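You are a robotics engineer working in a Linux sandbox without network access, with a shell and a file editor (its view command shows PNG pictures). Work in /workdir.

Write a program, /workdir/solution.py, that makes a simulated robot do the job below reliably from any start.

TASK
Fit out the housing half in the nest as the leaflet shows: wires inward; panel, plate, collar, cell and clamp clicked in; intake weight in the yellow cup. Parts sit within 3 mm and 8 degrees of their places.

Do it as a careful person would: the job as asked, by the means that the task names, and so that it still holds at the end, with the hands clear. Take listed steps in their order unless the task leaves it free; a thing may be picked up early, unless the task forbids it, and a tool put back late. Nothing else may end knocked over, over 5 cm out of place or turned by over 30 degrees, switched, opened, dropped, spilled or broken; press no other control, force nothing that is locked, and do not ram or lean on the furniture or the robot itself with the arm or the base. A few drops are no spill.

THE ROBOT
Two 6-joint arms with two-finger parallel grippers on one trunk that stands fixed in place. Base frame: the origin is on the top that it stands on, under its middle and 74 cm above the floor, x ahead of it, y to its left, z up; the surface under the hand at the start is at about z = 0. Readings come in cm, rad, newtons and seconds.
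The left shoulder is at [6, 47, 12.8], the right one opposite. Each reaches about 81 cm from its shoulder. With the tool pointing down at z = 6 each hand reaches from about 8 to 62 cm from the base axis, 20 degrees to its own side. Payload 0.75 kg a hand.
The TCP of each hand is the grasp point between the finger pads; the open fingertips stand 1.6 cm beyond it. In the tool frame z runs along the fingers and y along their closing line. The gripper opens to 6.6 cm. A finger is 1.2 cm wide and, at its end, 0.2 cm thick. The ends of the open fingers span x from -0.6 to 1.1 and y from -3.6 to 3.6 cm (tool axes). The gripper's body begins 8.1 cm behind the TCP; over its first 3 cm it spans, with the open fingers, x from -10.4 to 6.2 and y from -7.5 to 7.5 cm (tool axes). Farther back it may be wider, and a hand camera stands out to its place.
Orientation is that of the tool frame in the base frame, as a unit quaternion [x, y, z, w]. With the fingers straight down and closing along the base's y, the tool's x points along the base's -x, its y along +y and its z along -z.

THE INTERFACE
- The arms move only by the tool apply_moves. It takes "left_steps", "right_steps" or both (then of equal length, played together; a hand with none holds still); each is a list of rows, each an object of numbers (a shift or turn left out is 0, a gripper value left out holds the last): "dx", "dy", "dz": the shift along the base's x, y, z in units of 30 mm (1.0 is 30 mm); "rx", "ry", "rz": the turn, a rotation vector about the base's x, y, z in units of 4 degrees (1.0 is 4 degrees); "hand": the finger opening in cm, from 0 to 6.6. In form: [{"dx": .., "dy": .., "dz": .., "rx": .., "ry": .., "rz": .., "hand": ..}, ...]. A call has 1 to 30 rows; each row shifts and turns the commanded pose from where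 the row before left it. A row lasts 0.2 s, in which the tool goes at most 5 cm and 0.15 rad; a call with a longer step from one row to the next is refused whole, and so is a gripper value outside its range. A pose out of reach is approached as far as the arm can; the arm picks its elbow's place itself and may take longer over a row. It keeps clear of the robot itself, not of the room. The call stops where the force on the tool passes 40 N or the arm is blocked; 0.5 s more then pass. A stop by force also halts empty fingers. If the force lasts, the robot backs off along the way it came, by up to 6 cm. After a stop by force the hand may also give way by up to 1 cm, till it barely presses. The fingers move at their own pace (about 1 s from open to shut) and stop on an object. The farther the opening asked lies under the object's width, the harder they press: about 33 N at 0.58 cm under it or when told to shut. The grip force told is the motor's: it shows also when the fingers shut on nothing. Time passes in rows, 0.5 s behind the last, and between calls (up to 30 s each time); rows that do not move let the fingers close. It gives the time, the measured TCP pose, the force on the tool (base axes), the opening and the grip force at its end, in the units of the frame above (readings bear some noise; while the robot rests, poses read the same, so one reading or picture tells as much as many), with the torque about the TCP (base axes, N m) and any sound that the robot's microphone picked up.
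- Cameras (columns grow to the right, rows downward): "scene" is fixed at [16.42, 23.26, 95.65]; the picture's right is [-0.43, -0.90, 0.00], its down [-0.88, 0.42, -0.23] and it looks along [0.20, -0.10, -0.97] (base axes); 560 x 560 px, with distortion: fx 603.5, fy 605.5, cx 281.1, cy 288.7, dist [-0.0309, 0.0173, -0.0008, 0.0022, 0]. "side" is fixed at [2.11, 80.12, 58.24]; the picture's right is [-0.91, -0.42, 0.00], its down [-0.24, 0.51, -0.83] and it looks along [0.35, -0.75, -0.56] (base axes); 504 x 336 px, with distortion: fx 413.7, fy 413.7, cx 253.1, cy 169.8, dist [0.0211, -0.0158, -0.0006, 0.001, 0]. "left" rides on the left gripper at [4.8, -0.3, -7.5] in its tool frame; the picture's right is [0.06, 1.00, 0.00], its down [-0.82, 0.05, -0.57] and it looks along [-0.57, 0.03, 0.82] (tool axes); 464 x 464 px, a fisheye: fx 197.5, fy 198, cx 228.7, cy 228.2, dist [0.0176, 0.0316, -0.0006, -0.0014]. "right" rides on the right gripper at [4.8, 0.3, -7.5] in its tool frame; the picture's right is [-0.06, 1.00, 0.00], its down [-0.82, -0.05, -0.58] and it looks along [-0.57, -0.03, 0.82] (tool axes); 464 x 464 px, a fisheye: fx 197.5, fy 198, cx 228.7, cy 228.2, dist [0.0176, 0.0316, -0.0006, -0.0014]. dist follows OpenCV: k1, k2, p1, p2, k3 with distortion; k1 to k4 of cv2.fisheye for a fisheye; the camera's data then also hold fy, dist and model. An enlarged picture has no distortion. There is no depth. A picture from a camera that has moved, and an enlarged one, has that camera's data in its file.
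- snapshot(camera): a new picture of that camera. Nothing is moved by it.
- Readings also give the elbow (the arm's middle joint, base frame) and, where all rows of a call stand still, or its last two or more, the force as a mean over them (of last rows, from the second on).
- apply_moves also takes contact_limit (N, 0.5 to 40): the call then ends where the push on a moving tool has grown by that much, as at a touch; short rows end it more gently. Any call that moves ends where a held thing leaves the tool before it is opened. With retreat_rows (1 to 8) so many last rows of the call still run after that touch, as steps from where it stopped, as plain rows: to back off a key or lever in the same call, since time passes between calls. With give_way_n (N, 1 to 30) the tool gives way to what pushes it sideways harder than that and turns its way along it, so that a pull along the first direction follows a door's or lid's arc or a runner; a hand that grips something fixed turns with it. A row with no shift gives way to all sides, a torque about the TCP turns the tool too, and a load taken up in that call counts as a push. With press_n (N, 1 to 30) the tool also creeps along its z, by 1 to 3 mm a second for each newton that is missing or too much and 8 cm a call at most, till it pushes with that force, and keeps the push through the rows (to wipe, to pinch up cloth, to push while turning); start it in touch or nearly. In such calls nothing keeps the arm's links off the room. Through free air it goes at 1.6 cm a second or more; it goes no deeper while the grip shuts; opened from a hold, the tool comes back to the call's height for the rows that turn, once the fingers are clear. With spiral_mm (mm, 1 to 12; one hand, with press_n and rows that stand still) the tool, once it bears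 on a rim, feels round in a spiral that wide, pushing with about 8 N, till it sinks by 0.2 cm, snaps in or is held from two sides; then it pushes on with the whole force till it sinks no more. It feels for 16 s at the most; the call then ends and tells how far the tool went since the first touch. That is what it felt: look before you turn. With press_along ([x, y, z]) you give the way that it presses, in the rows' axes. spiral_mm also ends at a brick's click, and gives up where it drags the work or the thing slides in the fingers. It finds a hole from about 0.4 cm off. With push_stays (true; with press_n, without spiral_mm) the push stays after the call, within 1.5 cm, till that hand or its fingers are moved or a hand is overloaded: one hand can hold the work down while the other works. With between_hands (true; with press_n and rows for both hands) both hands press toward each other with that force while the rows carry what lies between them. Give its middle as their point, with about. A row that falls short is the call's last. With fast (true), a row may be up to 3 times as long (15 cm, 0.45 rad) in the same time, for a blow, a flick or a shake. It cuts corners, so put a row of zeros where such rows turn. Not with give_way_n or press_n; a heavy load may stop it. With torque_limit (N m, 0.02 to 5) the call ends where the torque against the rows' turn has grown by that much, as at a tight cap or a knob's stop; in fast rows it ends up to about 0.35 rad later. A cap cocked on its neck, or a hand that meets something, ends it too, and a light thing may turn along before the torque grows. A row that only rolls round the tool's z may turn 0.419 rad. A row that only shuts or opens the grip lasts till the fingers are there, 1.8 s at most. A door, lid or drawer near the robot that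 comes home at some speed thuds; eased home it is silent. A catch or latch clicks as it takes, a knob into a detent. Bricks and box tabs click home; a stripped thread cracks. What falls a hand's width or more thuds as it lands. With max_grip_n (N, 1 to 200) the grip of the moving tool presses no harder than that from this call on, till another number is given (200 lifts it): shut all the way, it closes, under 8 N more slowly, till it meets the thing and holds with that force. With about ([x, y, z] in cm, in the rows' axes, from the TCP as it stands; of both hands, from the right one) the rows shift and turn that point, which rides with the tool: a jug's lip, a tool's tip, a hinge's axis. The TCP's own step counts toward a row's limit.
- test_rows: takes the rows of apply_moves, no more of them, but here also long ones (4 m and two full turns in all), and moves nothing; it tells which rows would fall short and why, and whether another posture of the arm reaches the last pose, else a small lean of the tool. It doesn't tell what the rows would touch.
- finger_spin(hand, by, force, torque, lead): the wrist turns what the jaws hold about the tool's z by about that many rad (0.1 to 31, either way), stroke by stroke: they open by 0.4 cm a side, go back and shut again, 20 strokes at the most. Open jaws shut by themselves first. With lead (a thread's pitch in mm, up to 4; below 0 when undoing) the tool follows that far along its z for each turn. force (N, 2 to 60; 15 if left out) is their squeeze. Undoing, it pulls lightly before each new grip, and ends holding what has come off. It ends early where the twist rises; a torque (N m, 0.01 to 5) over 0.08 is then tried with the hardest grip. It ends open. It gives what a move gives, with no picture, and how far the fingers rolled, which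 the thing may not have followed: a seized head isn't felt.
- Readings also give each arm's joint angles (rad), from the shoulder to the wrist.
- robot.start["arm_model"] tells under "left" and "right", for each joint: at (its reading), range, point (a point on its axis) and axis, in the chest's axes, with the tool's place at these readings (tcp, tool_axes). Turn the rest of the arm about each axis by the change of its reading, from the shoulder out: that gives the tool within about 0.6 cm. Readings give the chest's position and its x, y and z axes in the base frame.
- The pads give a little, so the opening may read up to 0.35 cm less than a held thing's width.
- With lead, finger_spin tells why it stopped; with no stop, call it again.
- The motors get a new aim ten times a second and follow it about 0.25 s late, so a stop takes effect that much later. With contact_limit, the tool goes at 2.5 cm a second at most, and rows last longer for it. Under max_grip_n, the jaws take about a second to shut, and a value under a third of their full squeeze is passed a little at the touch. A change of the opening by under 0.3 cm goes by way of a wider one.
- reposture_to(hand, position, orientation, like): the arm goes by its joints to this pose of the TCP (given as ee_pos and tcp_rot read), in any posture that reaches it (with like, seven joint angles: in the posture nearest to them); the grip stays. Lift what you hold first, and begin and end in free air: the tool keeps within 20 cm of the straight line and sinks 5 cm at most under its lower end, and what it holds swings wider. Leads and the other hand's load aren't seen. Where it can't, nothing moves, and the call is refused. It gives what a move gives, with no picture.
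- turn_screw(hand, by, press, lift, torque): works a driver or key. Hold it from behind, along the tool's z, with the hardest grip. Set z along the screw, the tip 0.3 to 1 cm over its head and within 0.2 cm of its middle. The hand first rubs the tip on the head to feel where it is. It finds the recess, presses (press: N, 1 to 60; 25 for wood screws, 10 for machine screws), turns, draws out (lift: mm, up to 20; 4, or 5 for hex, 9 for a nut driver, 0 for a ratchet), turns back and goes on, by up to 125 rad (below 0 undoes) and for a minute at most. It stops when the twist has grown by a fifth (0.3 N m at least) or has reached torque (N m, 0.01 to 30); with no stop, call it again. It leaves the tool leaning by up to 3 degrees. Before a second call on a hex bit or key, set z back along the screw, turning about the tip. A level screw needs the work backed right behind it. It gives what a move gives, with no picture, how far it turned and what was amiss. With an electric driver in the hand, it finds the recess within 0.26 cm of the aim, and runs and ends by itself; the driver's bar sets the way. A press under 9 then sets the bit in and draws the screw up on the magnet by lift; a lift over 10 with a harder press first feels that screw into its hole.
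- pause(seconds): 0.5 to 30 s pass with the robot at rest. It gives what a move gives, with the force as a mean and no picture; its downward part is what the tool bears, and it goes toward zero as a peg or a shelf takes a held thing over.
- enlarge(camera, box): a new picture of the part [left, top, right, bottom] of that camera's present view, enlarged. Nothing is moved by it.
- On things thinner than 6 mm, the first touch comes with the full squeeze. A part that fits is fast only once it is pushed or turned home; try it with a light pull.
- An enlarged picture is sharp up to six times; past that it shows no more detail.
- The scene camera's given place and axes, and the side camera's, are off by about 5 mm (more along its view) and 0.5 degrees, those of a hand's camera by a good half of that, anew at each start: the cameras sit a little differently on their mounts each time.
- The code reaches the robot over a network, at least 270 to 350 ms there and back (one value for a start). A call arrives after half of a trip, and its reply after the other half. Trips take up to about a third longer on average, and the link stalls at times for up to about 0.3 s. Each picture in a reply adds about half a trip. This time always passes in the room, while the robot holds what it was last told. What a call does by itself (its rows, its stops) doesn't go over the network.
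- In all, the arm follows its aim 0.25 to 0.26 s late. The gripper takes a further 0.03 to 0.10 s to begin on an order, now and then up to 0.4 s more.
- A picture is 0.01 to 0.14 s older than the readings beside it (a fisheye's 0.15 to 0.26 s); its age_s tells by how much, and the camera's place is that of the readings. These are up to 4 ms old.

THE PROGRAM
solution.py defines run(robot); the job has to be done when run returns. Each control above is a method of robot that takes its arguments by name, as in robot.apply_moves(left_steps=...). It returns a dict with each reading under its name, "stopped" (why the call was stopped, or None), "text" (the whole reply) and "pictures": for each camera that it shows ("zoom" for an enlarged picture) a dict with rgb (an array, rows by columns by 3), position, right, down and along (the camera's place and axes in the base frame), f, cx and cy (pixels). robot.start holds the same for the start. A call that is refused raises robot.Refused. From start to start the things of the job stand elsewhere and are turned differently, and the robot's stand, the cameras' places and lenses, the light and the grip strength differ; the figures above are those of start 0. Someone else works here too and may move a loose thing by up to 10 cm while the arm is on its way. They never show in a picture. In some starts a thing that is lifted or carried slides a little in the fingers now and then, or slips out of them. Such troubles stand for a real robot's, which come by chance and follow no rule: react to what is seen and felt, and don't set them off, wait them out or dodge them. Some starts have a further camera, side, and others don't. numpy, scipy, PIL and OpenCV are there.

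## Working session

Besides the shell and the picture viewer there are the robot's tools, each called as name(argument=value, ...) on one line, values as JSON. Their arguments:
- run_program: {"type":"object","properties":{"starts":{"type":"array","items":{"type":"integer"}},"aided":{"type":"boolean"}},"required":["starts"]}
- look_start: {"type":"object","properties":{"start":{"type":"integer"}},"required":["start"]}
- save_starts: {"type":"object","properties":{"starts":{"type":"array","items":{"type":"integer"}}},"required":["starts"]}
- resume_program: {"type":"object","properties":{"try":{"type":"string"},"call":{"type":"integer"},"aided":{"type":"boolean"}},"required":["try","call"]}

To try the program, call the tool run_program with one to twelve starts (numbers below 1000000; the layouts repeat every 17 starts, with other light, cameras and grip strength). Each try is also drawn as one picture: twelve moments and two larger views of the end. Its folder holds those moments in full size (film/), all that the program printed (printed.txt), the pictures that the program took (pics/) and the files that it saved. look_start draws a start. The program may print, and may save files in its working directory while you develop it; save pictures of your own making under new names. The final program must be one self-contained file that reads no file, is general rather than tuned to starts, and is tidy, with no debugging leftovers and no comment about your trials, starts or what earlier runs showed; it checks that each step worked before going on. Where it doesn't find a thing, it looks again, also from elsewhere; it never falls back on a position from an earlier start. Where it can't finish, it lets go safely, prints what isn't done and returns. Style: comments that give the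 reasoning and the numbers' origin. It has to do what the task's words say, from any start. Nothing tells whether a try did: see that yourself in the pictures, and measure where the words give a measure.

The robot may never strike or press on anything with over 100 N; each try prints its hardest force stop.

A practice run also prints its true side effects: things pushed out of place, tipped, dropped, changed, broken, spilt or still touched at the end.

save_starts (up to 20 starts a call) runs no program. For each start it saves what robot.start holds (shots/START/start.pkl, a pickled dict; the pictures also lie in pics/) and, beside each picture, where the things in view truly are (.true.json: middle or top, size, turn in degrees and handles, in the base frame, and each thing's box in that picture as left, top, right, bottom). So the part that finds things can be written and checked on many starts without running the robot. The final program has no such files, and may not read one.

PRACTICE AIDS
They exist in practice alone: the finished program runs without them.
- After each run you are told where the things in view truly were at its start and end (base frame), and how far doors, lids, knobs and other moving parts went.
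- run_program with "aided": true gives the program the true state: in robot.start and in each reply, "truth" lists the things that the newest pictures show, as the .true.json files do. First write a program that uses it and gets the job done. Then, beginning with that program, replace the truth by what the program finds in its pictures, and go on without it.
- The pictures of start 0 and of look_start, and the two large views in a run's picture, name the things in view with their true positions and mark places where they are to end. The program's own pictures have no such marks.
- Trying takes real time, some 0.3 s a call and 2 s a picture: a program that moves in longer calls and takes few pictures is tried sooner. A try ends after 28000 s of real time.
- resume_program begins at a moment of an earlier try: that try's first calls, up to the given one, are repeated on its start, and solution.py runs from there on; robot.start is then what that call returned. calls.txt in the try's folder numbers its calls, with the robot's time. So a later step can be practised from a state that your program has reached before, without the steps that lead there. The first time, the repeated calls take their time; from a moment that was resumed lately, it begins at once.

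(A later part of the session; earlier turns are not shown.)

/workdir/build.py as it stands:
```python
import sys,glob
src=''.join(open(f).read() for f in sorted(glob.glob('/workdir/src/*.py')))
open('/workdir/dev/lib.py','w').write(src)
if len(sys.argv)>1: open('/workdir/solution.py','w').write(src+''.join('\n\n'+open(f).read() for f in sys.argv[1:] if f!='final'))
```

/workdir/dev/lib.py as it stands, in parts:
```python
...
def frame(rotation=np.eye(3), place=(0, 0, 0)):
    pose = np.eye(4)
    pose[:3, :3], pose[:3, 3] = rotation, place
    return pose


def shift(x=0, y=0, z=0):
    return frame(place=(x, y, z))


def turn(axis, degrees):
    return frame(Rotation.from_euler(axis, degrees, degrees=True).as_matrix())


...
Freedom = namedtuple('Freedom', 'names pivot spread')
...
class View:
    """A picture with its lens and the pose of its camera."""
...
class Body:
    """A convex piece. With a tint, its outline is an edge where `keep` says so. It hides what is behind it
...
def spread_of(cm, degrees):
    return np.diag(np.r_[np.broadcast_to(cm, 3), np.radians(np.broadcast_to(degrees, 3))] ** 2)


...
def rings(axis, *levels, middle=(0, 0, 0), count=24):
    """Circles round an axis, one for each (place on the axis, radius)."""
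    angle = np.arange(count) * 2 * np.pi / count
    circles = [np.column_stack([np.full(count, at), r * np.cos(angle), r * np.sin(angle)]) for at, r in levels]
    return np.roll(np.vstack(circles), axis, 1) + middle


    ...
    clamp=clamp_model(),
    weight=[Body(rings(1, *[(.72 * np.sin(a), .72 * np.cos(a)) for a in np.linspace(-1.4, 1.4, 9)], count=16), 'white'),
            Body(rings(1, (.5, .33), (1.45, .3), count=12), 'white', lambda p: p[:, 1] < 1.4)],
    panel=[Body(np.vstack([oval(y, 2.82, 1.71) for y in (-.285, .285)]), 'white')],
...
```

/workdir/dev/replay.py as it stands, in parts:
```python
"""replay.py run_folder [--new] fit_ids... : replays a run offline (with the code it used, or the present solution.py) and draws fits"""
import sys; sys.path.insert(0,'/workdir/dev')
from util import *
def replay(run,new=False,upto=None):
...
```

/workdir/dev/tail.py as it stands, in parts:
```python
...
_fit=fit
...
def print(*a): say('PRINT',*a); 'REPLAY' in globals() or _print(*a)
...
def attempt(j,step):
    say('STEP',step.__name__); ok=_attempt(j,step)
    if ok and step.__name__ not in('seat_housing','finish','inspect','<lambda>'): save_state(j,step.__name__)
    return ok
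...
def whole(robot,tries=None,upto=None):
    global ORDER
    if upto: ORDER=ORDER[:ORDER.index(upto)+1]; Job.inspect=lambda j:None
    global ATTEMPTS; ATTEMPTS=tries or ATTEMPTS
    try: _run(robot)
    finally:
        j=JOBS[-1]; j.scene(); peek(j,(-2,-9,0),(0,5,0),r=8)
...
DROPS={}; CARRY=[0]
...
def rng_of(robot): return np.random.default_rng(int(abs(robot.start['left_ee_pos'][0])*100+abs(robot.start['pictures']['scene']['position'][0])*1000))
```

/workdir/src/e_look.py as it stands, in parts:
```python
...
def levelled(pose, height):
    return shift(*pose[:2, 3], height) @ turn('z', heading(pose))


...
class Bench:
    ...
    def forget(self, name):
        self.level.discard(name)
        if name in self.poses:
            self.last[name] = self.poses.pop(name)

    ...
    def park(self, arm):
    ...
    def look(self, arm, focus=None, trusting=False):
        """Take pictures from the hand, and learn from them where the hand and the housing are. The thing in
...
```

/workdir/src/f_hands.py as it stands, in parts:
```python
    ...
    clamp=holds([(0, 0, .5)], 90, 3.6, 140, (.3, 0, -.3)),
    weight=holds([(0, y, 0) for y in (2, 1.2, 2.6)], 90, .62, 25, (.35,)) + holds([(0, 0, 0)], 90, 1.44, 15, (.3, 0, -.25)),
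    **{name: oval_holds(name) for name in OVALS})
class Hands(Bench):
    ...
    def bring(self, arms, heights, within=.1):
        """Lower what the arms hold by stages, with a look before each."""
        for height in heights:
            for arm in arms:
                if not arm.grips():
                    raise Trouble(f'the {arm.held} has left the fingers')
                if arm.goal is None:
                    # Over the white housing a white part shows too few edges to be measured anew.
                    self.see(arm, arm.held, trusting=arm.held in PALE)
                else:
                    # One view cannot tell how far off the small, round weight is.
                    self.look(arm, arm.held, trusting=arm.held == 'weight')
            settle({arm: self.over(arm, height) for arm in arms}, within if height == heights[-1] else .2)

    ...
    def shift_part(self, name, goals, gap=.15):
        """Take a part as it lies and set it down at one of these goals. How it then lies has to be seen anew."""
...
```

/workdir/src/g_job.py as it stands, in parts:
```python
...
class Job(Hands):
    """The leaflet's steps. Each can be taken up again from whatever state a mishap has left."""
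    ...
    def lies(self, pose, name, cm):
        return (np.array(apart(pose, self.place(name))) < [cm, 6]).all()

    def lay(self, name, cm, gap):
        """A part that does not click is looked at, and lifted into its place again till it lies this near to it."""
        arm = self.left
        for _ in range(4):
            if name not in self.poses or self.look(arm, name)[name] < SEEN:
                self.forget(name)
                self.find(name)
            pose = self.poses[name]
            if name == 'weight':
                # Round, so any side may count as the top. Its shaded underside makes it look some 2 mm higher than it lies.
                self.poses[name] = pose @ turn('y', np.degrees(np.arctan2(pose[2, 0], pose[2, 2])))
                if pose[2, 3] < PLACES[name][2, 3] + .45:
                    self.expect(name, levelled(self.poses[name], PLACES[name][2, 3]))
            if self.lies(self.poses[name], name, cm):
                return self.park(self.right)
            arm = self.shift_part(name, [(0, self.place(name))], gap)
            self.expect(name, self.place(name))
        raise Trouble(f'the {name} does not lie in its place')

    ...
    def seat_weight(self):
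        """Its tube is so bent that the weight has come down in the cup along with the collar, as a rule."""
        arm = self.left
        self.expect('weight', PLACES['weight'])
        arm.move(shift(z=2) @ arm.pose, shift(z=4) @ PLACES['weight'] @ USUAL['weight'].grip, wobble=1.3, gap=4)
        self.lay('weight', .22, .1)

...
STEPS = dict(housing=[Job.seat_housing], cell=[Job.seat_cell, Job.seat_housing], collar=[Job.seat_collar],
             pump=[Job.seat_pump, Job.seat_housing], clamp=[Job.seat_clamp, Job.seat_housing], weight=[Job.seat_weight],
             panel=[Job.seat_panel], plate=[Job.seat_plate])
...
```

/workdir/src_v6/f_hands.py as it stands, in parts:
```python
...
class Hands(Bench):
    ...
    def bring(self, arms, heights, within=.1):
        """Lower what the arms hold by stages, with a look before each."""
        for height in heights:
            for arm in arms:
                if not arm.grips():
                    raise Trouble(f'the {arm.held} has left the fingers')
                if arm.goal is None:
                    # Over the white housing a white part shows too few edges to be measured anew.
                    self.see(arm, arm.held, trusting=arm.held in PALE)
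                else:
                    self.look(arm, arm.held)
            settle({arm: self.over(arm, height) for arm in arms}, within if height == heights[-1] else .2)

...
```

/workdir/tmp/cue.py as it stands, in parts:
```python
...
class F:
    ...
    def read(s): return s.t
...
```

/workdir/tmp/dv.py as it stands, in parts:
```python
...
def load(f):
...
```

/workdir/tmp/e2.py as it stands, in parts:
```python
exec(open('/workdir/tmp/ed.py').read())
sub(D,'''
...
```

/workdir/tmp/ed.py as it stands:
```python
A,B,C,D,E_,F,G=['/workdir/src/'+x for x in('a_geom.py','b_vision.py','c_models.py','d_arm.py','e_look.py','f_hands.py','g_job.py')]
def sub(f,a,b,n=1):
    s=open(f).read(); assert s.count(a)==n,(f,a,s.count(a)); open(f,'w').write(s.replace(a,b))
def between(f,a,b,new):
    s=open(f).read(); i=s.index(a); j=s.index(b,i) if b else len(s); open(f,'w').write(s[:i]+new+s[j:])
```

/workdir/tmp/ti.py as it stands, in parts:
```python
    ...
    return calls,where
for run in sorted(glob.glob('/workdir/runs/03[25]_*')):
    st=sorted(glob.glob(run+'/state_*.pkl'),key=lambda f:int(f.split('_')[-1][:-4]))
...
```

View /workdir/tmp/m.png

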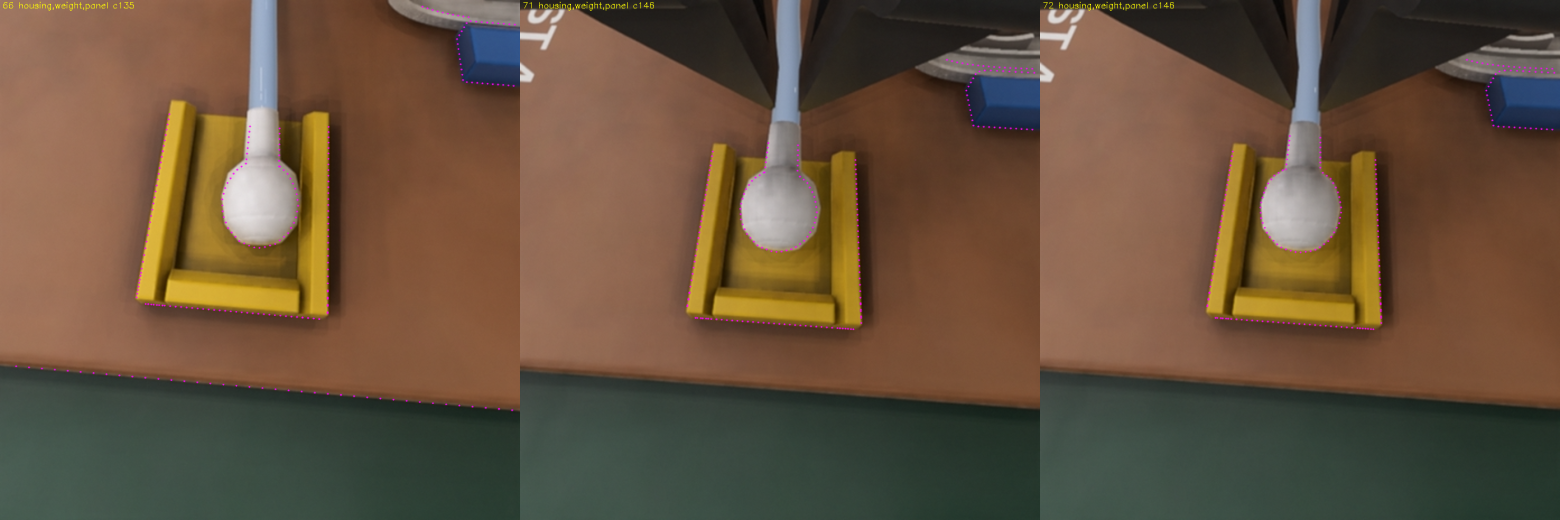

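```bash
cd /workdir && cat > tmp/tw.py <<'EOF'
import sys; sys.path.insert(0,'/workdir/dev')
from replay import *
out=[]
for run,ids in (('035_start109',(66,68,70,74)),('035_start104',(79,81,83))):
    g=replay('/workdir/runs/'+run,False,max(ids))
    for i in ids:
        n,name,views,things=g['FITS'][i]
        if len(views)<2 or 'weight' not in things: continue
        v=views[1]; v.channels={}; v.hiders=[]
        out.append((run,i,v.__dict__,g['inv'](things['nest'])@things['weight']))
pickle.dump(out,open('tmp/wviews.pkl','wb')); print([(o[0],o[1]) for o in out])
EOF
python3 tmp/tw.py; cat > tmp/tw2.py <<'EOF'
exec(open('/workdir/tmp/ti.py').read().split('def zooms')[0])
import itertools
D=pickle.load(open('tmp/wviews.pkl','rb')); V=[]
for run,i,d,pose in D:
    v=View.__new__(View); v.__dict__.update(d); eye=v.pose[:3,3]; p=pose[:3,3]; p=eye+(p-eye)*(-1.27-eye[2])/(p[2]-eye[2])
    V.append((v,levelled(shift(*p)@frame(pose[:3,:3]),-1.27)))
res=[]
for r,l,s,e in itertools.product((.72,.75,.78),(.72,.76,.8,.84),(.3,.33),(1.25,1.4)):
    g['MODELS']['weight']=[Body(rings(1,*[(l*np.sin(a),r*np.cos(a)) for a in np.linspace(-e,e,9)],count=16),'white'),Body(rings(1,(.5,s+.03),(1.45,s),count=12),'white',lambda p:p[:,1]<1.4)]
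    sh=[];dz=[]
    for v,p in V:
        m=_fit([v],{'weight':p},[Freedom(['weight'],shift(*p[:3,3]),spread_of([.2,.2,.003],[.1,.1,4]))],(.2,.12,.07)); sh.append(m.shares['weight'])
        m=_fit([v],m.poses,[Freedom(['weight'],shift(*p[:3,3]),spread_of([.5,.5,.5],[.1,.1,4]))],(.2,.12,.07)); dz.append(m.poses['weight'][2,3]+1.27)
    res.append((np.mean(sh),r,l,s,e,np.mean(dz),np.std(dz)))
for x in sorted(res)[::-1][:12]+[res[1]]: builtins.print(np.round(x,2))
EOF
python3 tmp/tw2.py
```

```text
[('035_start109', 66), ('035_start109', 68), ('035_start109', 74), ('035_start104', 79), ('035_start104', 81), ('035_start104', 83)]
[ 1.    0.78  0.76  0.33  1.25 -0.01  0.02]
[1.   0.78 0.76 0.33 1.4  0.02 0.02]
[0.99 0.75 0.76 0.33 1.4  0.19 0.01]
[ 0.98  0.78  0.8   0.33  1.25 -0.23  0.02]
[0.98 0.75 0.76 0.33 1.25 0.16 0.02]
[ 0.94  0.78  0.8   0.33  1.4  -0.24  0.02]
[0.93 0.75 0.8  0.33 1.4  0.04 0.03]
[0.93 0.78 0.72 0.33 1.25 0.16 0.07]
[0.92 0.78 0.72 0.33 1.4  0.14 0.05]
[0.91 0.75 0.8  0.33 1.25 0.03 0.02]
[ 0.89  0.78  0.76  0.3   1.25 -0.03  0.02]
[0.89 0.78 0.76 0.3  1.4  0.03 0.02]
[0.63 0.72 0.72 0.3  1.4  0.71 0.03]
```

```bash
cd /workdir && cat > tmp/e3.py <<'EOF'
exec(open('/workdir/tmp/ed.py').read())
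sub(C,'''(.72 * np.sin(a), .72 * np.cos(a)) for a in np.linspace(-1.4, 1.4, 9)''','''(.77 * np.sin(a), .77 * np.cos(a)) for a in np.linspace(-1.25, 1.25, 9)''')
sub(C,'(.5, .33), (1.45, .3)','(.5, .36), (1.45, .33)')
sub(F,'''                    # One view cannot tell how far off the small, round weight is.
                    self.look(arm, arm.held, trusting=arm.held == 'weight')
''','''                    self.look(arm, arm.held)
''')
sub(F,'90, 1.44, 15','90, 1.5, 15')
sub(G,'''                # Round, so any side may count as the top. Its shaded underside makes it look some 2 mm higher than it lies.
''','''                # Round, so any side may count as the top. On the board it lies as high as in the cup.
''')
sub(G,"PLACES[name][2, 3] + .45","PLACES[name][2, 3] + .35")
EOF
python3 tmp/e3.py; sed -n '/^USUAL/,/^PALE/p' src/f_hands.py | grep -n weight; grep -n "USUAL\['weight'\]\|USUAL\[name\]" src/*.py
```

```text
3:             clamp=Hold(hand(0, .2, .5, -90, 25), 3.6), weight=Hold(hand(0, 2.3, -.3, -90), .6),
src/f_hands.py:31:    return (holds([(0, 0, 1.25)], 0, USUAL[name].width, 50, (0,)) + holds([(0, 0, 0)], 90, 5.64, 140, (.4, .2, .1), asides=(0, -.4, .4))
src/g_job.py:58:        pose, hold = self.poses[name], USUAL[name]
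src/g_job.py:93:            self.pick(arm, name, USUAL[name], *heights)
src/g_job.py:229:        arm.move(shift(z=2) @ arm.pose, shift(z=4) @ PLACES['weight'] @ USUAL['weight'].grip, wobble=1.3, gap=4)
```

```bash
cd /workdir && for d in runs/02[5-9]* runs/03*; do [ -f $d/log.txt ] && awk -v r=$(basename $d | sed 's/_start/_/') '/TEXT.*left the tool/{printf "%s:%s@%s ", r, s, $1} /STEP/{s=$3}' $d/log.txt; done; echo; ls -d runs/02[5-9]* runs/03* | wc -l; n=$(grep -m1 "STEP seat_cell" runs/035_start111/log.txt | awk '{print $1}'); ./PL 035_start111 cell $n $((n+50)) 600 | tail -22
```

```text
025_6:1@30 025_9:10@150 029_5:1@28 029_6:12@194 029_9:1@30 030_12:seat_collar@134 030_2:seat_cell@68 030_3:seat_collar@98 030_4:seat_plate@287 032_2:seat_housing@28 032_9:seat_weight@148 033_8:seat_panel@323 033_8:seat_panel@349 033_9:seat_collar@83 034_3:seat_housing@28 035_103:seat_panel@316 035_111:seat_cell@47 
71
 43 cell 1.00/206 [6.2 3.8 -0.5 0. 0.0 -90.0] n0.83
 45 fingers left 0 -> 4.8 tip [5.8 3.7 -0.0 -0.1 0.0 0.1]
 47 seat_cell stopped in row 30 (left hand): the held thing left the tool; the commanded pose is now the measured one
 48 fingers left 0 -> 0.0 tip [-9.7 7.3 3.6 -0.2 -1.3 89.9]
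 49 fingers left 5.8 -> 5.8 tip [-9.7 7.3 3.7 0. -1.4 89.8]
 65 cell 1.00/201 [-9.5 8.5 0.0 0.6 6.9 -2.1] n0.91
 68 cell 0.99/200 [-9.5 8.5 0.0 1.3 7.2 -1.9] n0.91
 70 fingers left 0 -> 4.8 tip [-9.5 8.2 0.4 7.2 -1.3 87.8]
 74 cell 1.00/169 [-9.6 8.6 1.9 -0. 0.0 -1.1] n0.84
 77 cell 1.00/173 [-9.5 8.6 1.2 -0.3 0.0 -2.7] n0.85
 79 press 9 True off [0.0 0.0 -0.0] F [1. -1.4 -0.8]
 80 fingers left 5.8 -> 5.8 tip [-9.5 8.3 -0.0 -0.2 0.0 86.9]
 89 fingers left 0 -> 1.4 tip [-7.5 1.6 -0.9 -0.3 0.0 -5.5]
cell 40:[6.2 3.8 -0.5] -90 t0 44:[6.2 3.9 -0.5] 269 t1 45:[6.2 3.8 -0.5] 270 t0 46:[6.1 4.0 2.4] -90 t1 47:[-9.6 8.5 0.1] -2 t8 69:[-9.6 8.7 0.1] -2 t8 70:[-9.7 8.6 0.1] -2 t7 71:[-9.9 8.8 2.9] -2 t8 72:[-9.7 8.6 2.0] -1 t1 75:[-9.6 8.6 1.3] -3 t0 78:[-9.7 8.7 0.4] -3 t0 79:[-9.7 8.7 -0.4] -3 t1 90:[-9.7 8.7 -0.3] -3 t1
```

```bash
cd /workdir && cat > tmp/main.py <<'EOF'
def main(robot):
    rng=rng_of(robot)
    DROPS['housing']=[rng.uniform(2,28)]; DROPS['cell']=[rng.uniform(1.5,19)]; DROPS['clamp']=[rng.uniform(2,30)]
    def misplace(j):
        if j.again: return
        j.seat_weight()
        x=rng.choice([-3.5,-3.5,-2.6,-8.5]); goal=shift(x,-13.9 if x>-5 else -13.4,-1.27)@turn('z',20 if x>-5 else -20)
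        print('MISPLACE',x); j.shift_part('weight',[(0,goal)],.1); j.forget('weight'); j.park(j.right)
    STEPS['weight']=[misplace,Job.seat_weight]
    whole(robot,7,upto='weight')
EOF
sed -i "s/'<lambda>')/'<lambda>','misplace')/" dev/tail.py; python3 build.py dev/tail.py tmp/main.py && python3 -c "import solution"
```

```text
(no output)
```

run_program(starts=[119,120,121,122,123,124,125,126,127,128], aided=true)

```text
start 119: the program ran to its end; ended at 106 s after 44 calls; force stops 0; side effects: none; picture: runs/036_start119/film.png
truly, at the start (base frame, cm): bare housing half middle [39.2, 32.5, 0.8], turned -82.0 degrees; leaded pump middle [46.7, 9.7, 3.0], turned -90.0 degrees; piped intake weight middle [40.7, -3.6, 1.7], turned 90.0 degrees; leaded switch panel middle [46.7, 19.4, 3.0], turned -90.0 degrees; leaded lamp plate middle [46.7, 0.5, 3.0], turned -90.0 degrees; leaded battery cell middle [41.7, 13.8, 2.5], turned -180.0 degrees; piped bottle collar middle [44.3, 4.2, 3.0], turned -90.0 degrees; pump clamp middle [19.4, 30.8, 1.3], turned -78.0 degrees; crank case middle [35.5, -13.5, 3.6], turned -90.0 degrees; large motor middle [44.0, -13.5, 3.2], turned -90.0 degrees; diaphragm holder middle [27.0, -16.5, 0.7], turned -90.0 degrees; short intake tube middle [41.2, 1.4, 2.0]; wobble plate middle [37.0, -21.5, 0.9], turned -90.0 degrees; brass cam middle [45.0, -21.5, 0.6], turned -90.0 degrees; short feed tube middle [46.9, 5.0, 3.3]; red cell wire middle [43.4, 12.2, 1.7]
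truly, at the end (base frame, cm): bare housing half middle [33.0, 19.1, 2.9], turned -88.0 degrees; leaded pump middle [46.7, 9.7, 3.0], turned -90.0 degrees; piped intake weight middle [40.7, -3.6, 1.7], turned 90.0 degrees; leaded switch panel middle [46.7, 19.4, 3.0], turned -90.0 degrees; leaded lamp plate middle [46.7, 0.5, 3.0], turned -90.0 degrees; leaded battery cell middle [41.7, 13.8, 2.5], turned -180.0 degrees; piped bottle collar middle [44.3, 4.2, 3.0], turned -90.0 degrees; pump clamp middle [19.4, 30.8, 1.3], turned -78.0 degrees; diaphragm holder middle [27.0, -16.5, 0.7], turned -90.0 degrees; wobble plate middle [37.0, -21.5, 0.9], turned -90.0 degrees; crank case middle [35.5, -13.5, 3.6], turned -90.0 degrees; brass cam middle [45.0, -21.5, 0.6], turned -90.0 degrees; valve plate middle [44.5, -43.5, 0.6], turned -90.0 degrees; large motor middle [44.0, -13.5, 3.2], turned -90.0 degrees; pump head middle [44.5, -52.5, 1.2], turned -90.0 degrees
DROP housing from [3.8 9.2 4.8] to [-2.5  9.1 -0.1] 2 t12
seat_housing induced
seat_housing the housing is not in sight
seat_housing the housing is not in sight
seat_housing the housing is not in sight
seat_housing the housing is not in sight
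seat_housing the housing is not in sight
seat_housing the housing is not in sight
Not done: housing, cell, collar, pump, clamp, weight

start 120: the program ran to its end; ended at 1430 s after 484 calls; force stops 0; side effects: none; picture: runs/036_start120/film.png
truly, at the start (base frame, cm): bare housing half middle [28.1, 35.5, 0.8], turned -84.0 degrees; leaded pump middle [46.7, 9.7, 3.0], turned -90.0 degrees; piped intake weight middle [40.7, -3.6, 1.7], turned 90.0 degrees; leaded switch panel middle [46.7, 19.4, 3.0], turned -90.0 degrees; leaded lamp plate middle [46.7, 0.5, 3.0], turned -90.0 degrees; leaded battery cell middle [41.7, 13.8, 2.5], turned -180.0 degrees; piped bottle collar middle [44.3, 4.2, 3.0], turned -90.0 degrees; pump clamp middle [26.8, 30.6, 1.3], turned -67.0 degrees; short intake tube middle [41.2, 1.4, 2.0]; crank case middle [35.5, -13.5, 3.6], turned -90.0 degrees; large motor middle [44.0, -13.5, 3.2], turned -90.0 degrees; short feed tube middle [46.9, 5.0, 3.3]; diaphragm holder middle [27.0, -16.5, 0.7], turned -90.0 degrees; wobble plate middle [37.0, -21.5, 0.9], turned -90.0 degrees; black cell wire middle [43.6, 11.7, 1.7]; brass cam middle [45.0, -21.5, 0.6], turned -90.0 degrees
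truly, at the end (base frame, cm): bare housing half middle [29.7, 9.8, 2.0], turned -89.0 degrees; leaded pump middle [35.6, 9.7, 3.0], turned -89.0 degrees; piped intake weight middle [29.7, -3.9, 1.8], turned 90.0 degrees; leaded switch panel middle [46.7, 19.4, 3.0], turned -90.0 degrees; leaded lamp plate middle [46.7, 0.5, 3.0], turned -90.0 degrees; leaded battery cell middle [25.5, 18.0, 2.6], turned -89.0 degrees; piped bottle collar middle [33.3, 4.1, 3.0], turned -88.0 degrees; pump clamp middle [35.6, 11.3, 3.4], turned -89.0 degrees; diaphragm holder middle [27.0, -16.5, 0.7], turned -90.0 degrees; wobble plate middle [37.0, -21.5, 0.9], turned -90.0 degrees; crank case middle [35.5, -13.5, 3.6], turned -90.0 degrees; brass cam middle [45.0, -21.5, 0.6], turned -90.0 degrees; large motor middle [44.0, -13.5, 3.2], turned -90.0 degrees; short intake tube middle [30.3, 1.2, 2.2]
DROP housing from [-1.7 26.4  4.4] to [-7.7 25.6 -2.2] 6 t2
seat_housing induced
DROP cell from [6.1 4.1 2.4] to [ 7.8  2.9 -0.5] -34 t68
seat_cell induced
DROP clamp from [0.1 1.2 5.8] to [0.  1.2 0.5] -1 t0
seat_clamp induced
MISPLACE -3.5
seat_weight the fingers missed the weight
seat_weight the fingers missed the weight
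seat_weight the fingers missed the weight
seat_weight the fingers missed the weight
seat_weight the fingers missed the weight
seat_weight the fingers missed the weight
seat_weight the fingers missed the weight
Not done: weight

start 121: the program ran to its end; ended at 103 s after 44 calls; force stops 0; side effects: none; picture: runs/036_start121/film.png
truly, at the start (base frame, cm): bare housing half middle [40.2, 36.0, 0.8], turned -92.0 degrees; leaded pump middle [46.7, 9.7, 3.0], turned -90.0 degrees; piped intake weight middle [40.7, -3.6, 1.7], turned 90.0 degrees; leaded switch panel middle [46.7, 19.4, 3.0], turned -90.0 degrees; leaded lamp plate middle [46.7, 0.5, 3.0], turned -90.0 degrees; leaded battery cell middle [41.7, 13.8, 2.5], turned -180.0 degrees; piped bottle collar middle [44.3, 4.2, 3.0], turned -90.0 degrees; pump clamp middle [25.4, 33.0, 1.3], turned -85.0 degrees; crank case middle [35.5, -13.5, 3.6], turned -90.0 degrees; diaphragm holder middle [27.0, -16.5, 0.7], turned -90.0 degrees; short intake tube middle [41.2, 1.4, 2.0]; large motor middle [44.0, -13.5, 3.2], turned -90.0 degrees; wobble plate middle [37.0, -21.5, 0.9], turned -90.0 degrees; short feed tube middle [46.9, 5.0, 3.3]; black cell wire middle [43.6, 11.7, 1.7]; red cell wire middle [43.4, 12.2, 1.7]
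truly, at the end (base frame, cm): bare housing half middle [33.8, 25.6, 3.1], turned -99.0 degrees; leaded pump middle [46.7, 9.7, 3.0], turned -90.0 degrees; piped intake weight middle [40.7, -3.6, 1.7], turned 90.0 degrees; leaded switch panel middle [47.3, 19.3, 3.0], turned -92.0 degrees; leaded lamp plate middle [46.7, 0.5, 3.0], turned -90.0 degrees; leaded battery cell middle [41.7, 13.8, 2.5], turned -180.0 degrees; piped bottle collar middle [44.3, 4.2, 3.0], turned -90.0 degrees; pump clamp middle [25.4, 33.0, 1.3], turned -85.0 degrees; diaphragm holder middle [27.0, -16.5, 0.7], turned -90.0 degrees; wobble plate middle [37.0, -21.5, 0.9], turned -90.0 degrees; crank case middle [35.5, -13.5, 3.6], turned -90.0 degrees; valve plate middle [44.5, -43.5, 0.6], turned -90.0 degrees; brass cam middle [45.0, -21.5, 0.6], turned -90.0 degrees; large motor middle [44.0, -13.5, 3.2], turned -90.0 degrees; pump head middle [44.5, -52.5, 1.2], turned -90.0 degrees
DROP housing from [ 5.7 14.4  4.7] to [-1.7 15.6  0.1] -9 t10
seat_housing induced
seat_housing the housing is not in sight
seat_housing the housing is not in sight
seat_housing the housing is not in sight
seat_housing the housing is not in sight
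seat_housing the housing is not in sight
seat_housing the housing is not in sight
Not done: housing, cell, collar, pump, clamp, weight

start 122: the program ran to its end; ended at 638 s after 221 calls; force stops 0; side effects: none; picture: runs/036_start122/film.png
truly, at the start (base frame, cm): bare housing half middle [35.5, 35.7, 0.8], turned -95.0 degrees; leaded pump middle [46.7, 9.7, 3.0], turned -90.0 degrees; piped intake weight middle [40.7, -3.6, 1.7], turned 90.0 degrees; leaded switch panel middle [46.7, 19.4, 3.0], turned -90.0 degrees; leaded lamp plate middle [46.7, 0.5, 3.0], turned -90.0 degrees; leaded battery cell middle [41.7, 13.8, 2.5], turned -180.0 degrees; piped bottle collar middle [44.3, 4.2, 3.0], turned -90.0 degrees; pump clamp middle [14.9, 25.1, 1.3], turned -107.0 degrees; short intake tube middle [41.2, 1.4, 2.0]; crank case middle [35.5, -13.5, 3.6], turned -90.0 degrees; large motor middle [44.0, -13.5, 3.2], turned -90.0 degrees; short feed tube middle [46.9, 5.0, 3.3]; diaphragm holder middle [27.0, -16.5, 0.7], turned -90.0 degrees; wobble plate middle [37.0, -21.5, 0.9], turned -90.0 degrees; black cell wire middle [43.6, 11.7, 1.7]; red cell wire middle [43.4, 12.2, 1.7]
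truly, at the end (base frame, cm): bare housing half middle [29.6, 9.9, 2.0], turned -90.0 degrees; leaded pump middle [35.6, 9.7, 3.0], turned -90.0 degrees; piped intake weight middle [29.9, -3.8, 1.7], turned 92.0 degrees; leaded switch panel middle [46.7, 19.4, 3.0], turned -90.0 degrees; leaded lamp plate middle [46.7, 0.5, 3.0], turned -90.0 degrees; leaded battery cell middle [25.6, 18.1, 2.5], turned -90.0 degrees; piped bottle collar middle [33.2, 4.1, 3.0], turned -89.0 degrees; pump clamp middle [15.1, 34.7, 1.3], turned -147.0 degrees; diaphragm holder middle [27.0, -16.5, 0.7], turned -90.0 degrees; wobble plate middle [37.0, -21.5, 0.9], turned -90.0 degrees; crank case middle [35.5, -13.5, 3.6], turned -90.0 degrees; brass cam middle [45.0, -21.5, 0.6], turned -90.0 degrees; valve plate middle [44.5, -43.5, 0.6], turned -90.0 degrees; large motor middle [44.0, -13.5, 3.2], turned -90.0 degrees; pump head middle [44.5, -52.5, 1.2], turned -90.0 degrees; short intake tube middle [30.2, 1.3, 2.0]
DROP housing from [ 5.7 25.3  4.1] to [-0.4 25.9 -2.2] -5 t2
seat_housing induced
DROP cell from [-5.9  7.1  3.6] to [-6.5  7.3  0.2] -21 t0
seat_cell induced
seat_clamp the clamp is not where it should be
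seat_clamp a pose is out of reach
seat_clamp a pose is out of reach
seat_clamp a pose is out of reach
seat_clamp a pose is out of reach
seat_clamp a pose is out of reach
seat_clamp a pose is out of reach
Not done: clamp, weight

start 123: the program ran to its end; ended at 173 s after 89 calls; force stops 0; side effects: none; picture: runs/036_start123/film.png
truly, at the start (base frame, cm): bare housing half middle [28.2, 35.2, 0.8], turned -101.0 degrees; leaded pump middle [46.7, 9.7, 3.0], turned -90.0 degrees; piped intake weight middle [40.7, -3.6, 1.7], turned 90.0 degrees; leaded switch panel middle [46.7, 19.4, 3.0], turned -90.0 degrees; leaded lamp plate middle [46.7, 0.5, 3.0], turned -90.0 degrees; leaded battery cell middle [41.7, 13.8, 2.5], turned -180.0 degrees; piped bottle collar middle [44.3, 4.2, 3.0], turned -90.0 degrees; pump clamp middle [13.1, 17.2, 1.3], turned -115.0 degrees; short intake tube middle [41.2, 1.4, 2.0]; crank case middle [35.5, -13.5, 3.6], turned -90.0 degrees; black motor wire middle [48.7, 16.5, 2.2]; large motor middle [44.0, -13.5, 3.2], turned -90.0 degrees; short feed tube middle [46.9, 5.0, 3.3]; red motor wire middle [49.8, 16.5, 2.0]; red cell wire middle [43.4, 12.2, 1.7]; black cell wire middle [43.6, 11.7, 1.7]
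truly, at the end (base frame, cm): bare housing half middle [28.2, 35.2, 0.8], turned -101.0 degrees; leaded pump middle [46.7, 9.7, 3.0], turned -90.0 degrees; piped intake weight middle [40.7, -3.6, 1.7], turned 90.0 degrees; leaded switch panel middle [46.7, 19.4, 3.0], turned -90.0 degrees; leaded lamp plate middle [46.7, 0.5, 3.0], turned -90.0 degrees; leaded battery cell middle [41.7, 13.8, 2.5], turned -180.0 degrees; piped bottle collar middle [44.3, 4.2, 3.0], turned -90.0 degrees; pump clamp middle [13.1, 17.2, 1.3], turned -115.0 degrees; diaphragm holder middle [27.0, -16.5, 0.7], turned -90.0 degrees; wobble plate middle [37.0, -21.5, 0.9], turned -90.0 degrees; crank case middle [35.5, -13.5, 3.6], turned -90.0 degrees; valve plate middle [44.5, -43.5, 0.6], turned -90.0 degrees; brass cam middle [45.0, -21.5, 0.6], turned -90.0 degrees; large motor middle [44.0, -13.5, 3.2], turned -90.0 degrees; pump head middle [44.5, -52.5, 1.2], turned -90.0 degrees
begin the fingers are not in sight
begin the fingers are not in sight
begin the fingers are not in sight
begin the fingers are not in sight
begin the fingers are not in sight
begin the fingers are not in sight
begin the fingers are not in sight
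Not done: housing, cell, collar, pump, clamp, weight

start 124: the program ran to its end; ended at 994 s after 343 calls; force stops 0; side effects: none; picture: runs/036_start124/film.png
truly, at the start (base frame, cm): bare housing half middle [29.1, 35.5, 0.8], turned -101.0 degrees; leaded pump middle [46.7, 9.7, 3.0], turned -90.0 degrees; piped intake weight middle [40.7, -3.6, 1.7], turned 90.0 degrees; leaded switch panel middle [46.7, 19.4, 3.0], turned -90.0 degrees; leaded lamp plate middle [46.7, 0.5, 3.0], turned -90.0 degrees; leaded battery cell middle [41.7, 13.8, 2.5], turned -180.0 degrees; piped bottle collar middle [44.3, 4.2, 3.0], turned -90.0 degrees; pump clamp middle [15.7, 26.9, 1.3], turned -66.0 degrees; short intake tube middle [41.2, 1.4, 2.0]; crank case middle [35.5, -13.5, 3.6], turned -90.0 degrees; large motor middle [44.0, -13.5, 3.2], turned -90.0 degrees; short feed tube middle [46.9, 5.0, 3.3]; diaphragm holder middle [27.0, -16.5, 0.7], turned -90.0 degrees; wobble plate middle [37.0, -21.5, 0.9], turned -90.0 degrees; black cell wire middle [43.6, 11.7, 1.7]; red cell wire middle [43.4, 12.2, 1.7]
truly, at the end (base frame, cm): bare housing half middle [29.7, 10.0, 2.0], turned -90.0 degrees; leaded pump middle [35.6, 9.9, 3.0], turned -91.0 degrees; piped intake weight middle [29.7, -3.7, 1.7], turned 91.0 degrees; leaded switch panel middle [46.7, 19.4, 3.0], turned -90.0 degrees; leaded lamp plate middle [46.7, 0.5, 3.0], turned -90.0 degrees; leaded battery cell middle [25.8, 18.3, 2.5], turned -90.0 degrees; piped bottle collar middle [33.2, 4.2, 3.0], turned -88.0 degrees; pump clamp middle [35.8, 11.0, 5.4], turned 89.0 degrees; diaphragm holder middle [27.0, -16.5, 0.7], turned -90.0 degrees; wobble plate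 middle [37.0, -21.5, 0.9], turned -90.0 degrees; crank case middle [35.5, -13.5, 3.6], turned -90.0 degrees; brass cam middle [45.0, -21.5, 0.6], turned -90.0 degrees; valve plate middle [44.5, -43.5, 0.6], turned -90.0 degrees; large motor middle [44.0, -13.5, 3.2], turned -90.0 degrees; pump head middle [44.5, -52.5, 1.2], turned -90.0 degrees; short intake tube middle [30.2, 1.4, 2.0]
DROP housing from [-0.8 22.3  4.7] to [-6.9 23.1 -1.7] -10 t4
seat_housing induced
DROP cell from [-1.9  6.   3.6] to [-0.8  6.3 -0.3] -75 t50
seat_cell induced
DROP clamp from [-20.   17.    4.7] to [-21.7  21.2  -1.7] 202 t180
seat_clamp induced
seat_clamp the left hand has met something
seat_clamp the left hand has met something
seat_clamp the left hand has met something
seat_clamp the left hand has met something
seat_clamp the left hand has met something
seat_clamp the left hand has met something
Not done: clamp, weight

start 125: the program ran to its end; ended at 222 s after 74 calls; force stops 0; side effects: none; picture: runs/036_start125/film.png
truly, at the start (base frame, cm): bare housing half middle [27.5, 32.1, 0.8], turned -61.0 degrees; leaded pump middle [46.7, 9.7, 3.0], turned -90.0 degrees; piped intake weight middle [40.7, -3.6, 1.7], turned 90.0 degrees; leaded switch panel middle [46.7, 19.4, 3.0], turned -90.0 degrees; leaded lamp plate middle [46.7, 0.5, 3.0], turned -90.0 degrees; leaded battery cell middle [41.7, 13.8, 2.5], turned -180.0 degrees; piped bottle collar middle [44.3, 4.2, 3.0], turned -90.0 degrees; pump clamp middle [18.9, 26.5, 1.3], turned -123.0 degrees; crank case middle [35.5, -13.5, 3.6], turned -90.0 degrees; large motor middle [44.0, -13.5, 3.2], turned -90.0 degrees; short intake tube middle [41.2, 1.4, 2.0]; diaphragm holder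 middle [27.0, -16.5, 0.7], turned -90.0 degrees; red cell wire middle [43.4, 12.2, 1.7]; black cell wire middle [43.6, 11.7, 1.7]; black motor wire middle [48.7, 16.5, 2.2]; wobble plate middle [37.0, -21.5, 0.9], turned -90.0 degrees
truly, at the end (base frame, cm): bare housing half middle [29.1, 18.9, 2.7], turned -91.0 degrees; leaded pump middle [46.7, 9.7, 3.0], turned -90.0 degrees; piped intake weight middle [40.7, -3.6, 1.7], turned 90.0 degrees; leaded switch panel middle [46.7, 19.4, 3.0], turned -90.0 degrees; leaded lamp plate middle [46.7, 0.5, 3.0], turned -90.0 degrees; leaded battery cell middle [41.7, 13.8, 2.5], turned -180.0 degrees; piped bottle collar middle [44.3, 4.2, 3.0], turned -90.0 degrees; pump clamp middle [18.9, 26.5, 1.3], turned -123.0 degrees; diaphragm holder middle [27.0, -16.5, 0.7], turned -90.0 degrees; wobble plate middle [37.0, -21.5, 0.9], turned -90.0 degrees; crank case middle [35.5, -13.5, 3.6], turned -90.0 degrees; brass cam middle [45.0, -21.5, 0.6], turned -90.0 degrees; valve plate middle [44.5, -43.5, 0.6], turned -90.0 degrees; large motor middle [44.0, -13.5, 3.2], turned -90.0 degrees; pump head middle [44.5, -52.5, 1.2], turned -90.0 degrees
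DROP housing from [-0.6  8.6  4.4] to [-6.4  8.9 -0.3] -1 t6
seat_housing induced
seat_housing the housing is not where it should be
seat_housing the housing is not where it should be
seat_housing the housing is not where it should be
seat_housing the housing is not where it should be
seat_housing the housing is not where it should be
seat_housing the housing is not where it should be
Not done: housing, cell, collar, pump, clamp, weight

start 126: the program ran to its end; ended at 1281 s after 430 calls; force stops 0; side effects: none; picture: runs/036_start126/film.png
truly, at the start (base frame, cm): bare housing half middle [37.7, 34.9, 0.8], turned -79.0 degrees; leaded pump middle [46.7, 9.7, 3.0], turned -90.0 degrees; piped intake weight middle [40.7, -3.6, 1.7], turned 90.0 degrees; leaded switch panel middle [46.7, 19.4, 3.0], turned -90.0 degrees; leaded lamp plate middle [46.7, 0.5, 3.0], turned -90.0 degrees; leaded battery cell middle [41.7, 13.8, 2.5], turned -180.0 degrees; piped bottle collar middle [44.3, 4.2, 3.0], turned -90.0 degrees; pump clamp middle [19.3, 31.3, 1.3], turned -118.0 degrees; short intake tube middle [41.2, 1.4, 2.0]; crank case middle [35.5, -13.5, 3.6], turned -90.0 degrees; large motor middle [44.0, -13.5, 3.2], turned -90.0 degrees; short feed tube middle [46.9, 5.0, 3.3]; diaphragm holder middle [27.0, -16.5, 0.7], turned -90.0 degrees; red cell wire middle [43.4, 12.2, 1.7]; black cell wire middle [43.6, 11.7, 1.7]; black motor wire middle [48.7, 16.5, 2.2]
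truly, at the end (base frame, cm): bare housing half middle [29.7, 9.8, 2.0], turned -89.0 degrees; leaded pump middle [35.6, 9.6, 3.0], turned -88.0 degrees; piped intake weight middle [29.8, -3.9, 1.8], turned 91.0 degrees; leaded switch panel middle [46.9, 19.4, 3.0], turned -90.0 degrees; leaded lamp plate middle [46.7, 0.5, 3.0], turned -90.0 degrees; leaded battery cell middle [25.5, 17.9, 2.5], turned -89.0 degrees; piped bottle collar middle [33.3, 4.1, 3.0], turned -89.0 degrees; pump clamp middle [35.6, 11.3, 3.4], turned -89.0 degrees; diaphragm holder middle [27.0, -16.5, 0.7], turned -90.0 degrees; wobble plate middle [37.0, -21.5, 0.9], turned -90.0 degrees; crank case middle [35.5, -13.5, 3.6], turned -90.0 degrees; brass cam middle [45.0, -21.5, 0.6], turned -90.0 degrees; large motor middle [44.0, -13.5, 3.2], turned -90.0 degrees; pump head middle [44.5, -52.5, 1.2], turned -90.0 degrees; short intake tube middle [30.3, 1.2, 2.2]
DROP housing from [ 5.2 16.8  4.8] to [-0.9 15.9 -1.1] 5 t7
seat_housing induced
DROP cell from [-5.7  7.   3.5] to [-5.2  7.4  0.4] -21 t6
seat_cell induced
DROP clamp from [-16.2  21.6   2. ] to [-16.1  21.6  -1.7] -28 t0
seat_clamp induced
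MISPLACE -2.6
seat_weight stopped in row 6 (right hand): the held thing left the tool; the commanded pose is now the measured one
seat_weight the fingers missed the weight
seat_weight the fingers missed the weight
seat_weight the fingers missed the weight
seat_weight the fingers missed the weight
seat_weight the fingers missed the weight
seat_weight the fingers missed the weight
Not done: weight

start 127: the program ran to its end; ended at 1459 s after 472 calls; force stops 0; side effects: none; picture: runs/036_start127/film.png
truly, at the start (base frame, cm): bare housing half middle [32.3, 34.7, 0.8], turned -85.0 degrees; leaded pump middle [46.7, 9.7, 3.0], turned -90.0 degrees; piped intake weight middle [40.7, -3.6, 1.7], turned 90.0 degrees; leaded switch panel middle [46.7, 19.4, 3.0], turned -90.0 degrees; leaded lamp plate middle [46.7, 0.5, 3.0], turned -90.0 degrees; leaded battery cell middle [41.7, 13.8, 2.5], turned -180.0 degrees; piped bottle collar middle [44.3, 4.2, 3.0], turned -90.0 degrees; pump clamp middle [13.1, 20.0, 1.3], turned -76.0 degrees; crank case middle [35.5, -13.5, 3.6], turned -90.0 degrees; large motor middle [44.0, -13.5, 3.2], turned -90.0 degrees; short intake tube middle [41.2, 1.4, 2.0]; diaphragm holder middle [27.0, -16.5, 0.7], turned -90.0 degrees; short feed tube middle [46.9, 5.0, 3.3]; wobble plate middle [37.0, -21.5, 0.9], turned -90.0 degrees; brass cam middle [45.0, -21.5, 0.6], turned -90.0 degrees; black cell wire middle [43.6, 11.7, 1.7]
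truly, at the end (base frame, cm): bare housing half middle [29.6, 9.8, 2.2], turned -89.0 degrees; leaded pump middle [35.6, 9.7, 3.0], turned -89.0 degrees; piped intake weight middle [29.9, -4.0, 1.8], turned 94.0 degrees; leaded switch panel middle [46.7, 19.4, 3.0], turned -90.0 degrees; leaded lamp plate middle [46.7, 0.5, 3.0], turned -90.0 degrees; leaded battery cell middle [25.5, 18.0, 2.8], turned -93.0 degrees; piped bottle collar middle [33.3, 4.1, 3.1], turned -87.0 degrees; pump clamp middle [35.6, 11.3, 3.4], turned -88.0 degrees; diaphragm holder middle [27.0, -16.5, 0.7], turned -90.0 degrees; wobble plate middle [37.0, -21.5, 0.9], turned -90.0 degrees; crank case middle [35.5, -13.5, 3.6], turned -90.0 degrees; brass cam middle [45.0, -21.5, 0.6], turned -90.0 degrees; valve plate middle [44.5, -43.5, 0.6], turned -90.0 degrees; large motor middle [44.0, -13.5, 3.2], turned -90.0 degrees; short intake tube middle [30.3, 1.2, 2.4]
DROP housing from [0.9 7.5 4.6] to [-5.8  7.4 -0.8] -1 t8
seat_housing induced
DROP cell from [4.1 4.5 3. ] to [ 4.1  2.1 -0.5] 173 t96
seat_cell induced
DROP clamp from [-20.2   9.2   6. ] to [-20.3   9.2  -1.7] 13 t0
seat_clamp induced
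seat_clamp the clamp is not where it should be
MISPLACE -3.5
seat_weight the fingers missed the weight
seat_weight the fingers missed the weight
seat_weight the fingers missed the weight
seat_weight the fingers missed the weight
seat_weight the fingers missed the weight
seat_weight the fingers missed the weight
seat_weight the fingers missed the weight
Not done: weight

start 128: the program ran to its end; ended at 1505 s after 384 calls; force stops 0; side effects: none; picture: runs/036_start128/film.png
truly, at the start (base frame, cm): bare housing half middle [37.7, 33.3, 0.8], turned -93.0 degrees; leaded pump middle [46.7, 9.7, 3.0], turned -90.0 degrees; piped intake weight middle [40.7, -3.6, 1.7], turned 90.0 degrees; leaded switch panel middle [46.7, 19.4, 3.0], turned -90.0 degrees; leaded lamp plate middle [46.7, 0.5, 3.0], turned -90.0 degrees; leaded battery cell middle [41.7, 13.8, 2.5], turned -180.0 degrees; piped bottle collar middle [44.3, 4.2, 3.0], turned -90.0 degrees; pump clamp middle [14.8, 17.6, 1.3], turned -59.0 degrees; short intake tube middle [41.2, 1.4, 2.0]; crank case middle [35.5, -13.5, 3.6], turned -90.0 degrees; large motor middle [44.0, -13.5, 3.2], turned -90.0 degrees; short feed tube middle [46.9, 5.0, 3.3]; diaphragm holder middle [27.0, -16.5, 0.7], turned -90.0 degrees; wobble plate middle [37.0, -21.5, 0.9], turned -90.0 degrees; black cell wire middle [43.6, 11.7, 1.7]; red cell wire middle [43.4, 12.2, 1.7]
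truly, at the end (base frame, cm): bare housing half middle [29.8, 10.0, 2.0], turned -90.0 degrees; leaded pump middle [35.8, 9.8, 3.0], turned -90.0 degrees; piped intake weight middle [29.9, -3.7, 1.7], turned 91.0 degrees; leaded switch panel middle [46.7, 19.4, 3.0], turned -90.0 degrees; leaded lamp plate middle [46.7, 0.5, 3.0], turned -90.0 degrees; leaded battery cell middle [25.9, 18.2, 2.5], turned 90.0 degrees; piped bottle collar middle [33.4, 4.2, 3.0], turned -90.0 degrees; pump clamp middle [30.1, 10.9, 3.9], turned -94.0 degrees; diaphragm holder middle [27.0, -16.5, 0.7], turned -90.0 degrees; wobble plate middle [37.0, -21.5, 0.9], turned -90.0 degrees; crank case middle [35.5, -13.5, 3.6], turned -90.0 degrees; brass cam middle [45.0, -21.5, 0.6], turned -90.0 degrees; valve plate middle [44.5, -43.5, 0.6], turned -90.0 degrees; large motor middle [44.0, -13.5, 3.2], turned -90.0 degrees; pump head middle [44.5, -52.5, 1.2], turned -90.0 degrees; short intake tube middle [30.4, 1.4, 2.0]
DROP housing from [0.8 2.4 4.5] to [-5.4  2.5 -0.7] -3 t5
seat_housing induced
seat_housing the housing is not where it should be
seat_housing the housing is not where it should be
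seat_cell stopped in row 13 (left hand): the held thing left the tool; the commanded pose is now the measured one
DROP clamp from [-1.2  1.4  5.9] to [-5.4  0.9  0.9] -4 t145
seat_clamp induced
seat_clamp the clamp is not in sight
seat_clamp the clamp is not in sight
seat_clamp the clamp is not in sight
seat_clamp the clamp is not in sight
seat_clamp the clamp is not in sight
seat_clamp the clamp is not in sight
Not done: clamp, weight
```

```bash
cd /workdir; grep -E "fit|PRINT" runs/036_start123/log.txt | head -9 | cut -c1-200; ./R 036_start123 $(grep -E " fit .*finger" runs/036_start123/log.txt | head -3 | awk '{printf "%s ",$3}')
```

```text
  3 fit 0 v1 nest 0.88/265 [ 0.13 -0.23  0.81 -0.2   0.21  0.05]
  3 fit 1 v1 nest 0.39/120 [ 0.06 -0.26  0.87 -0.05 -0.06  0.14]
  4 fit 2 v1 housing 0.68/178 [ -1.36  24.17  -1.04   0.62  -1.07 -10.69]
  4 fit 3 v1 housing 0.19/39 [ 22.46 -31.41  -1.02   0.02  -1.16 179.44]
  9 fit 4 v1 finger 0.69/35 [ 0.18  0.24 -0.22  0.    0.    0.  ]
 12 fit 5 v1 finger 0.44/23 [-0.17  0.04  0.13  0.   -0.    0.  ]
 12 PRINT begin the fingers are not in sight
 15 fit 6 v1 nest 0.89/268 [ 0.13 -0.23  0.8  -0.21  0.21  0.05]
 15 fit 7 v1 nest 0.39/120 [ 0.07 -0.26  0.87 -0.04 -0.07  0.15]
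```

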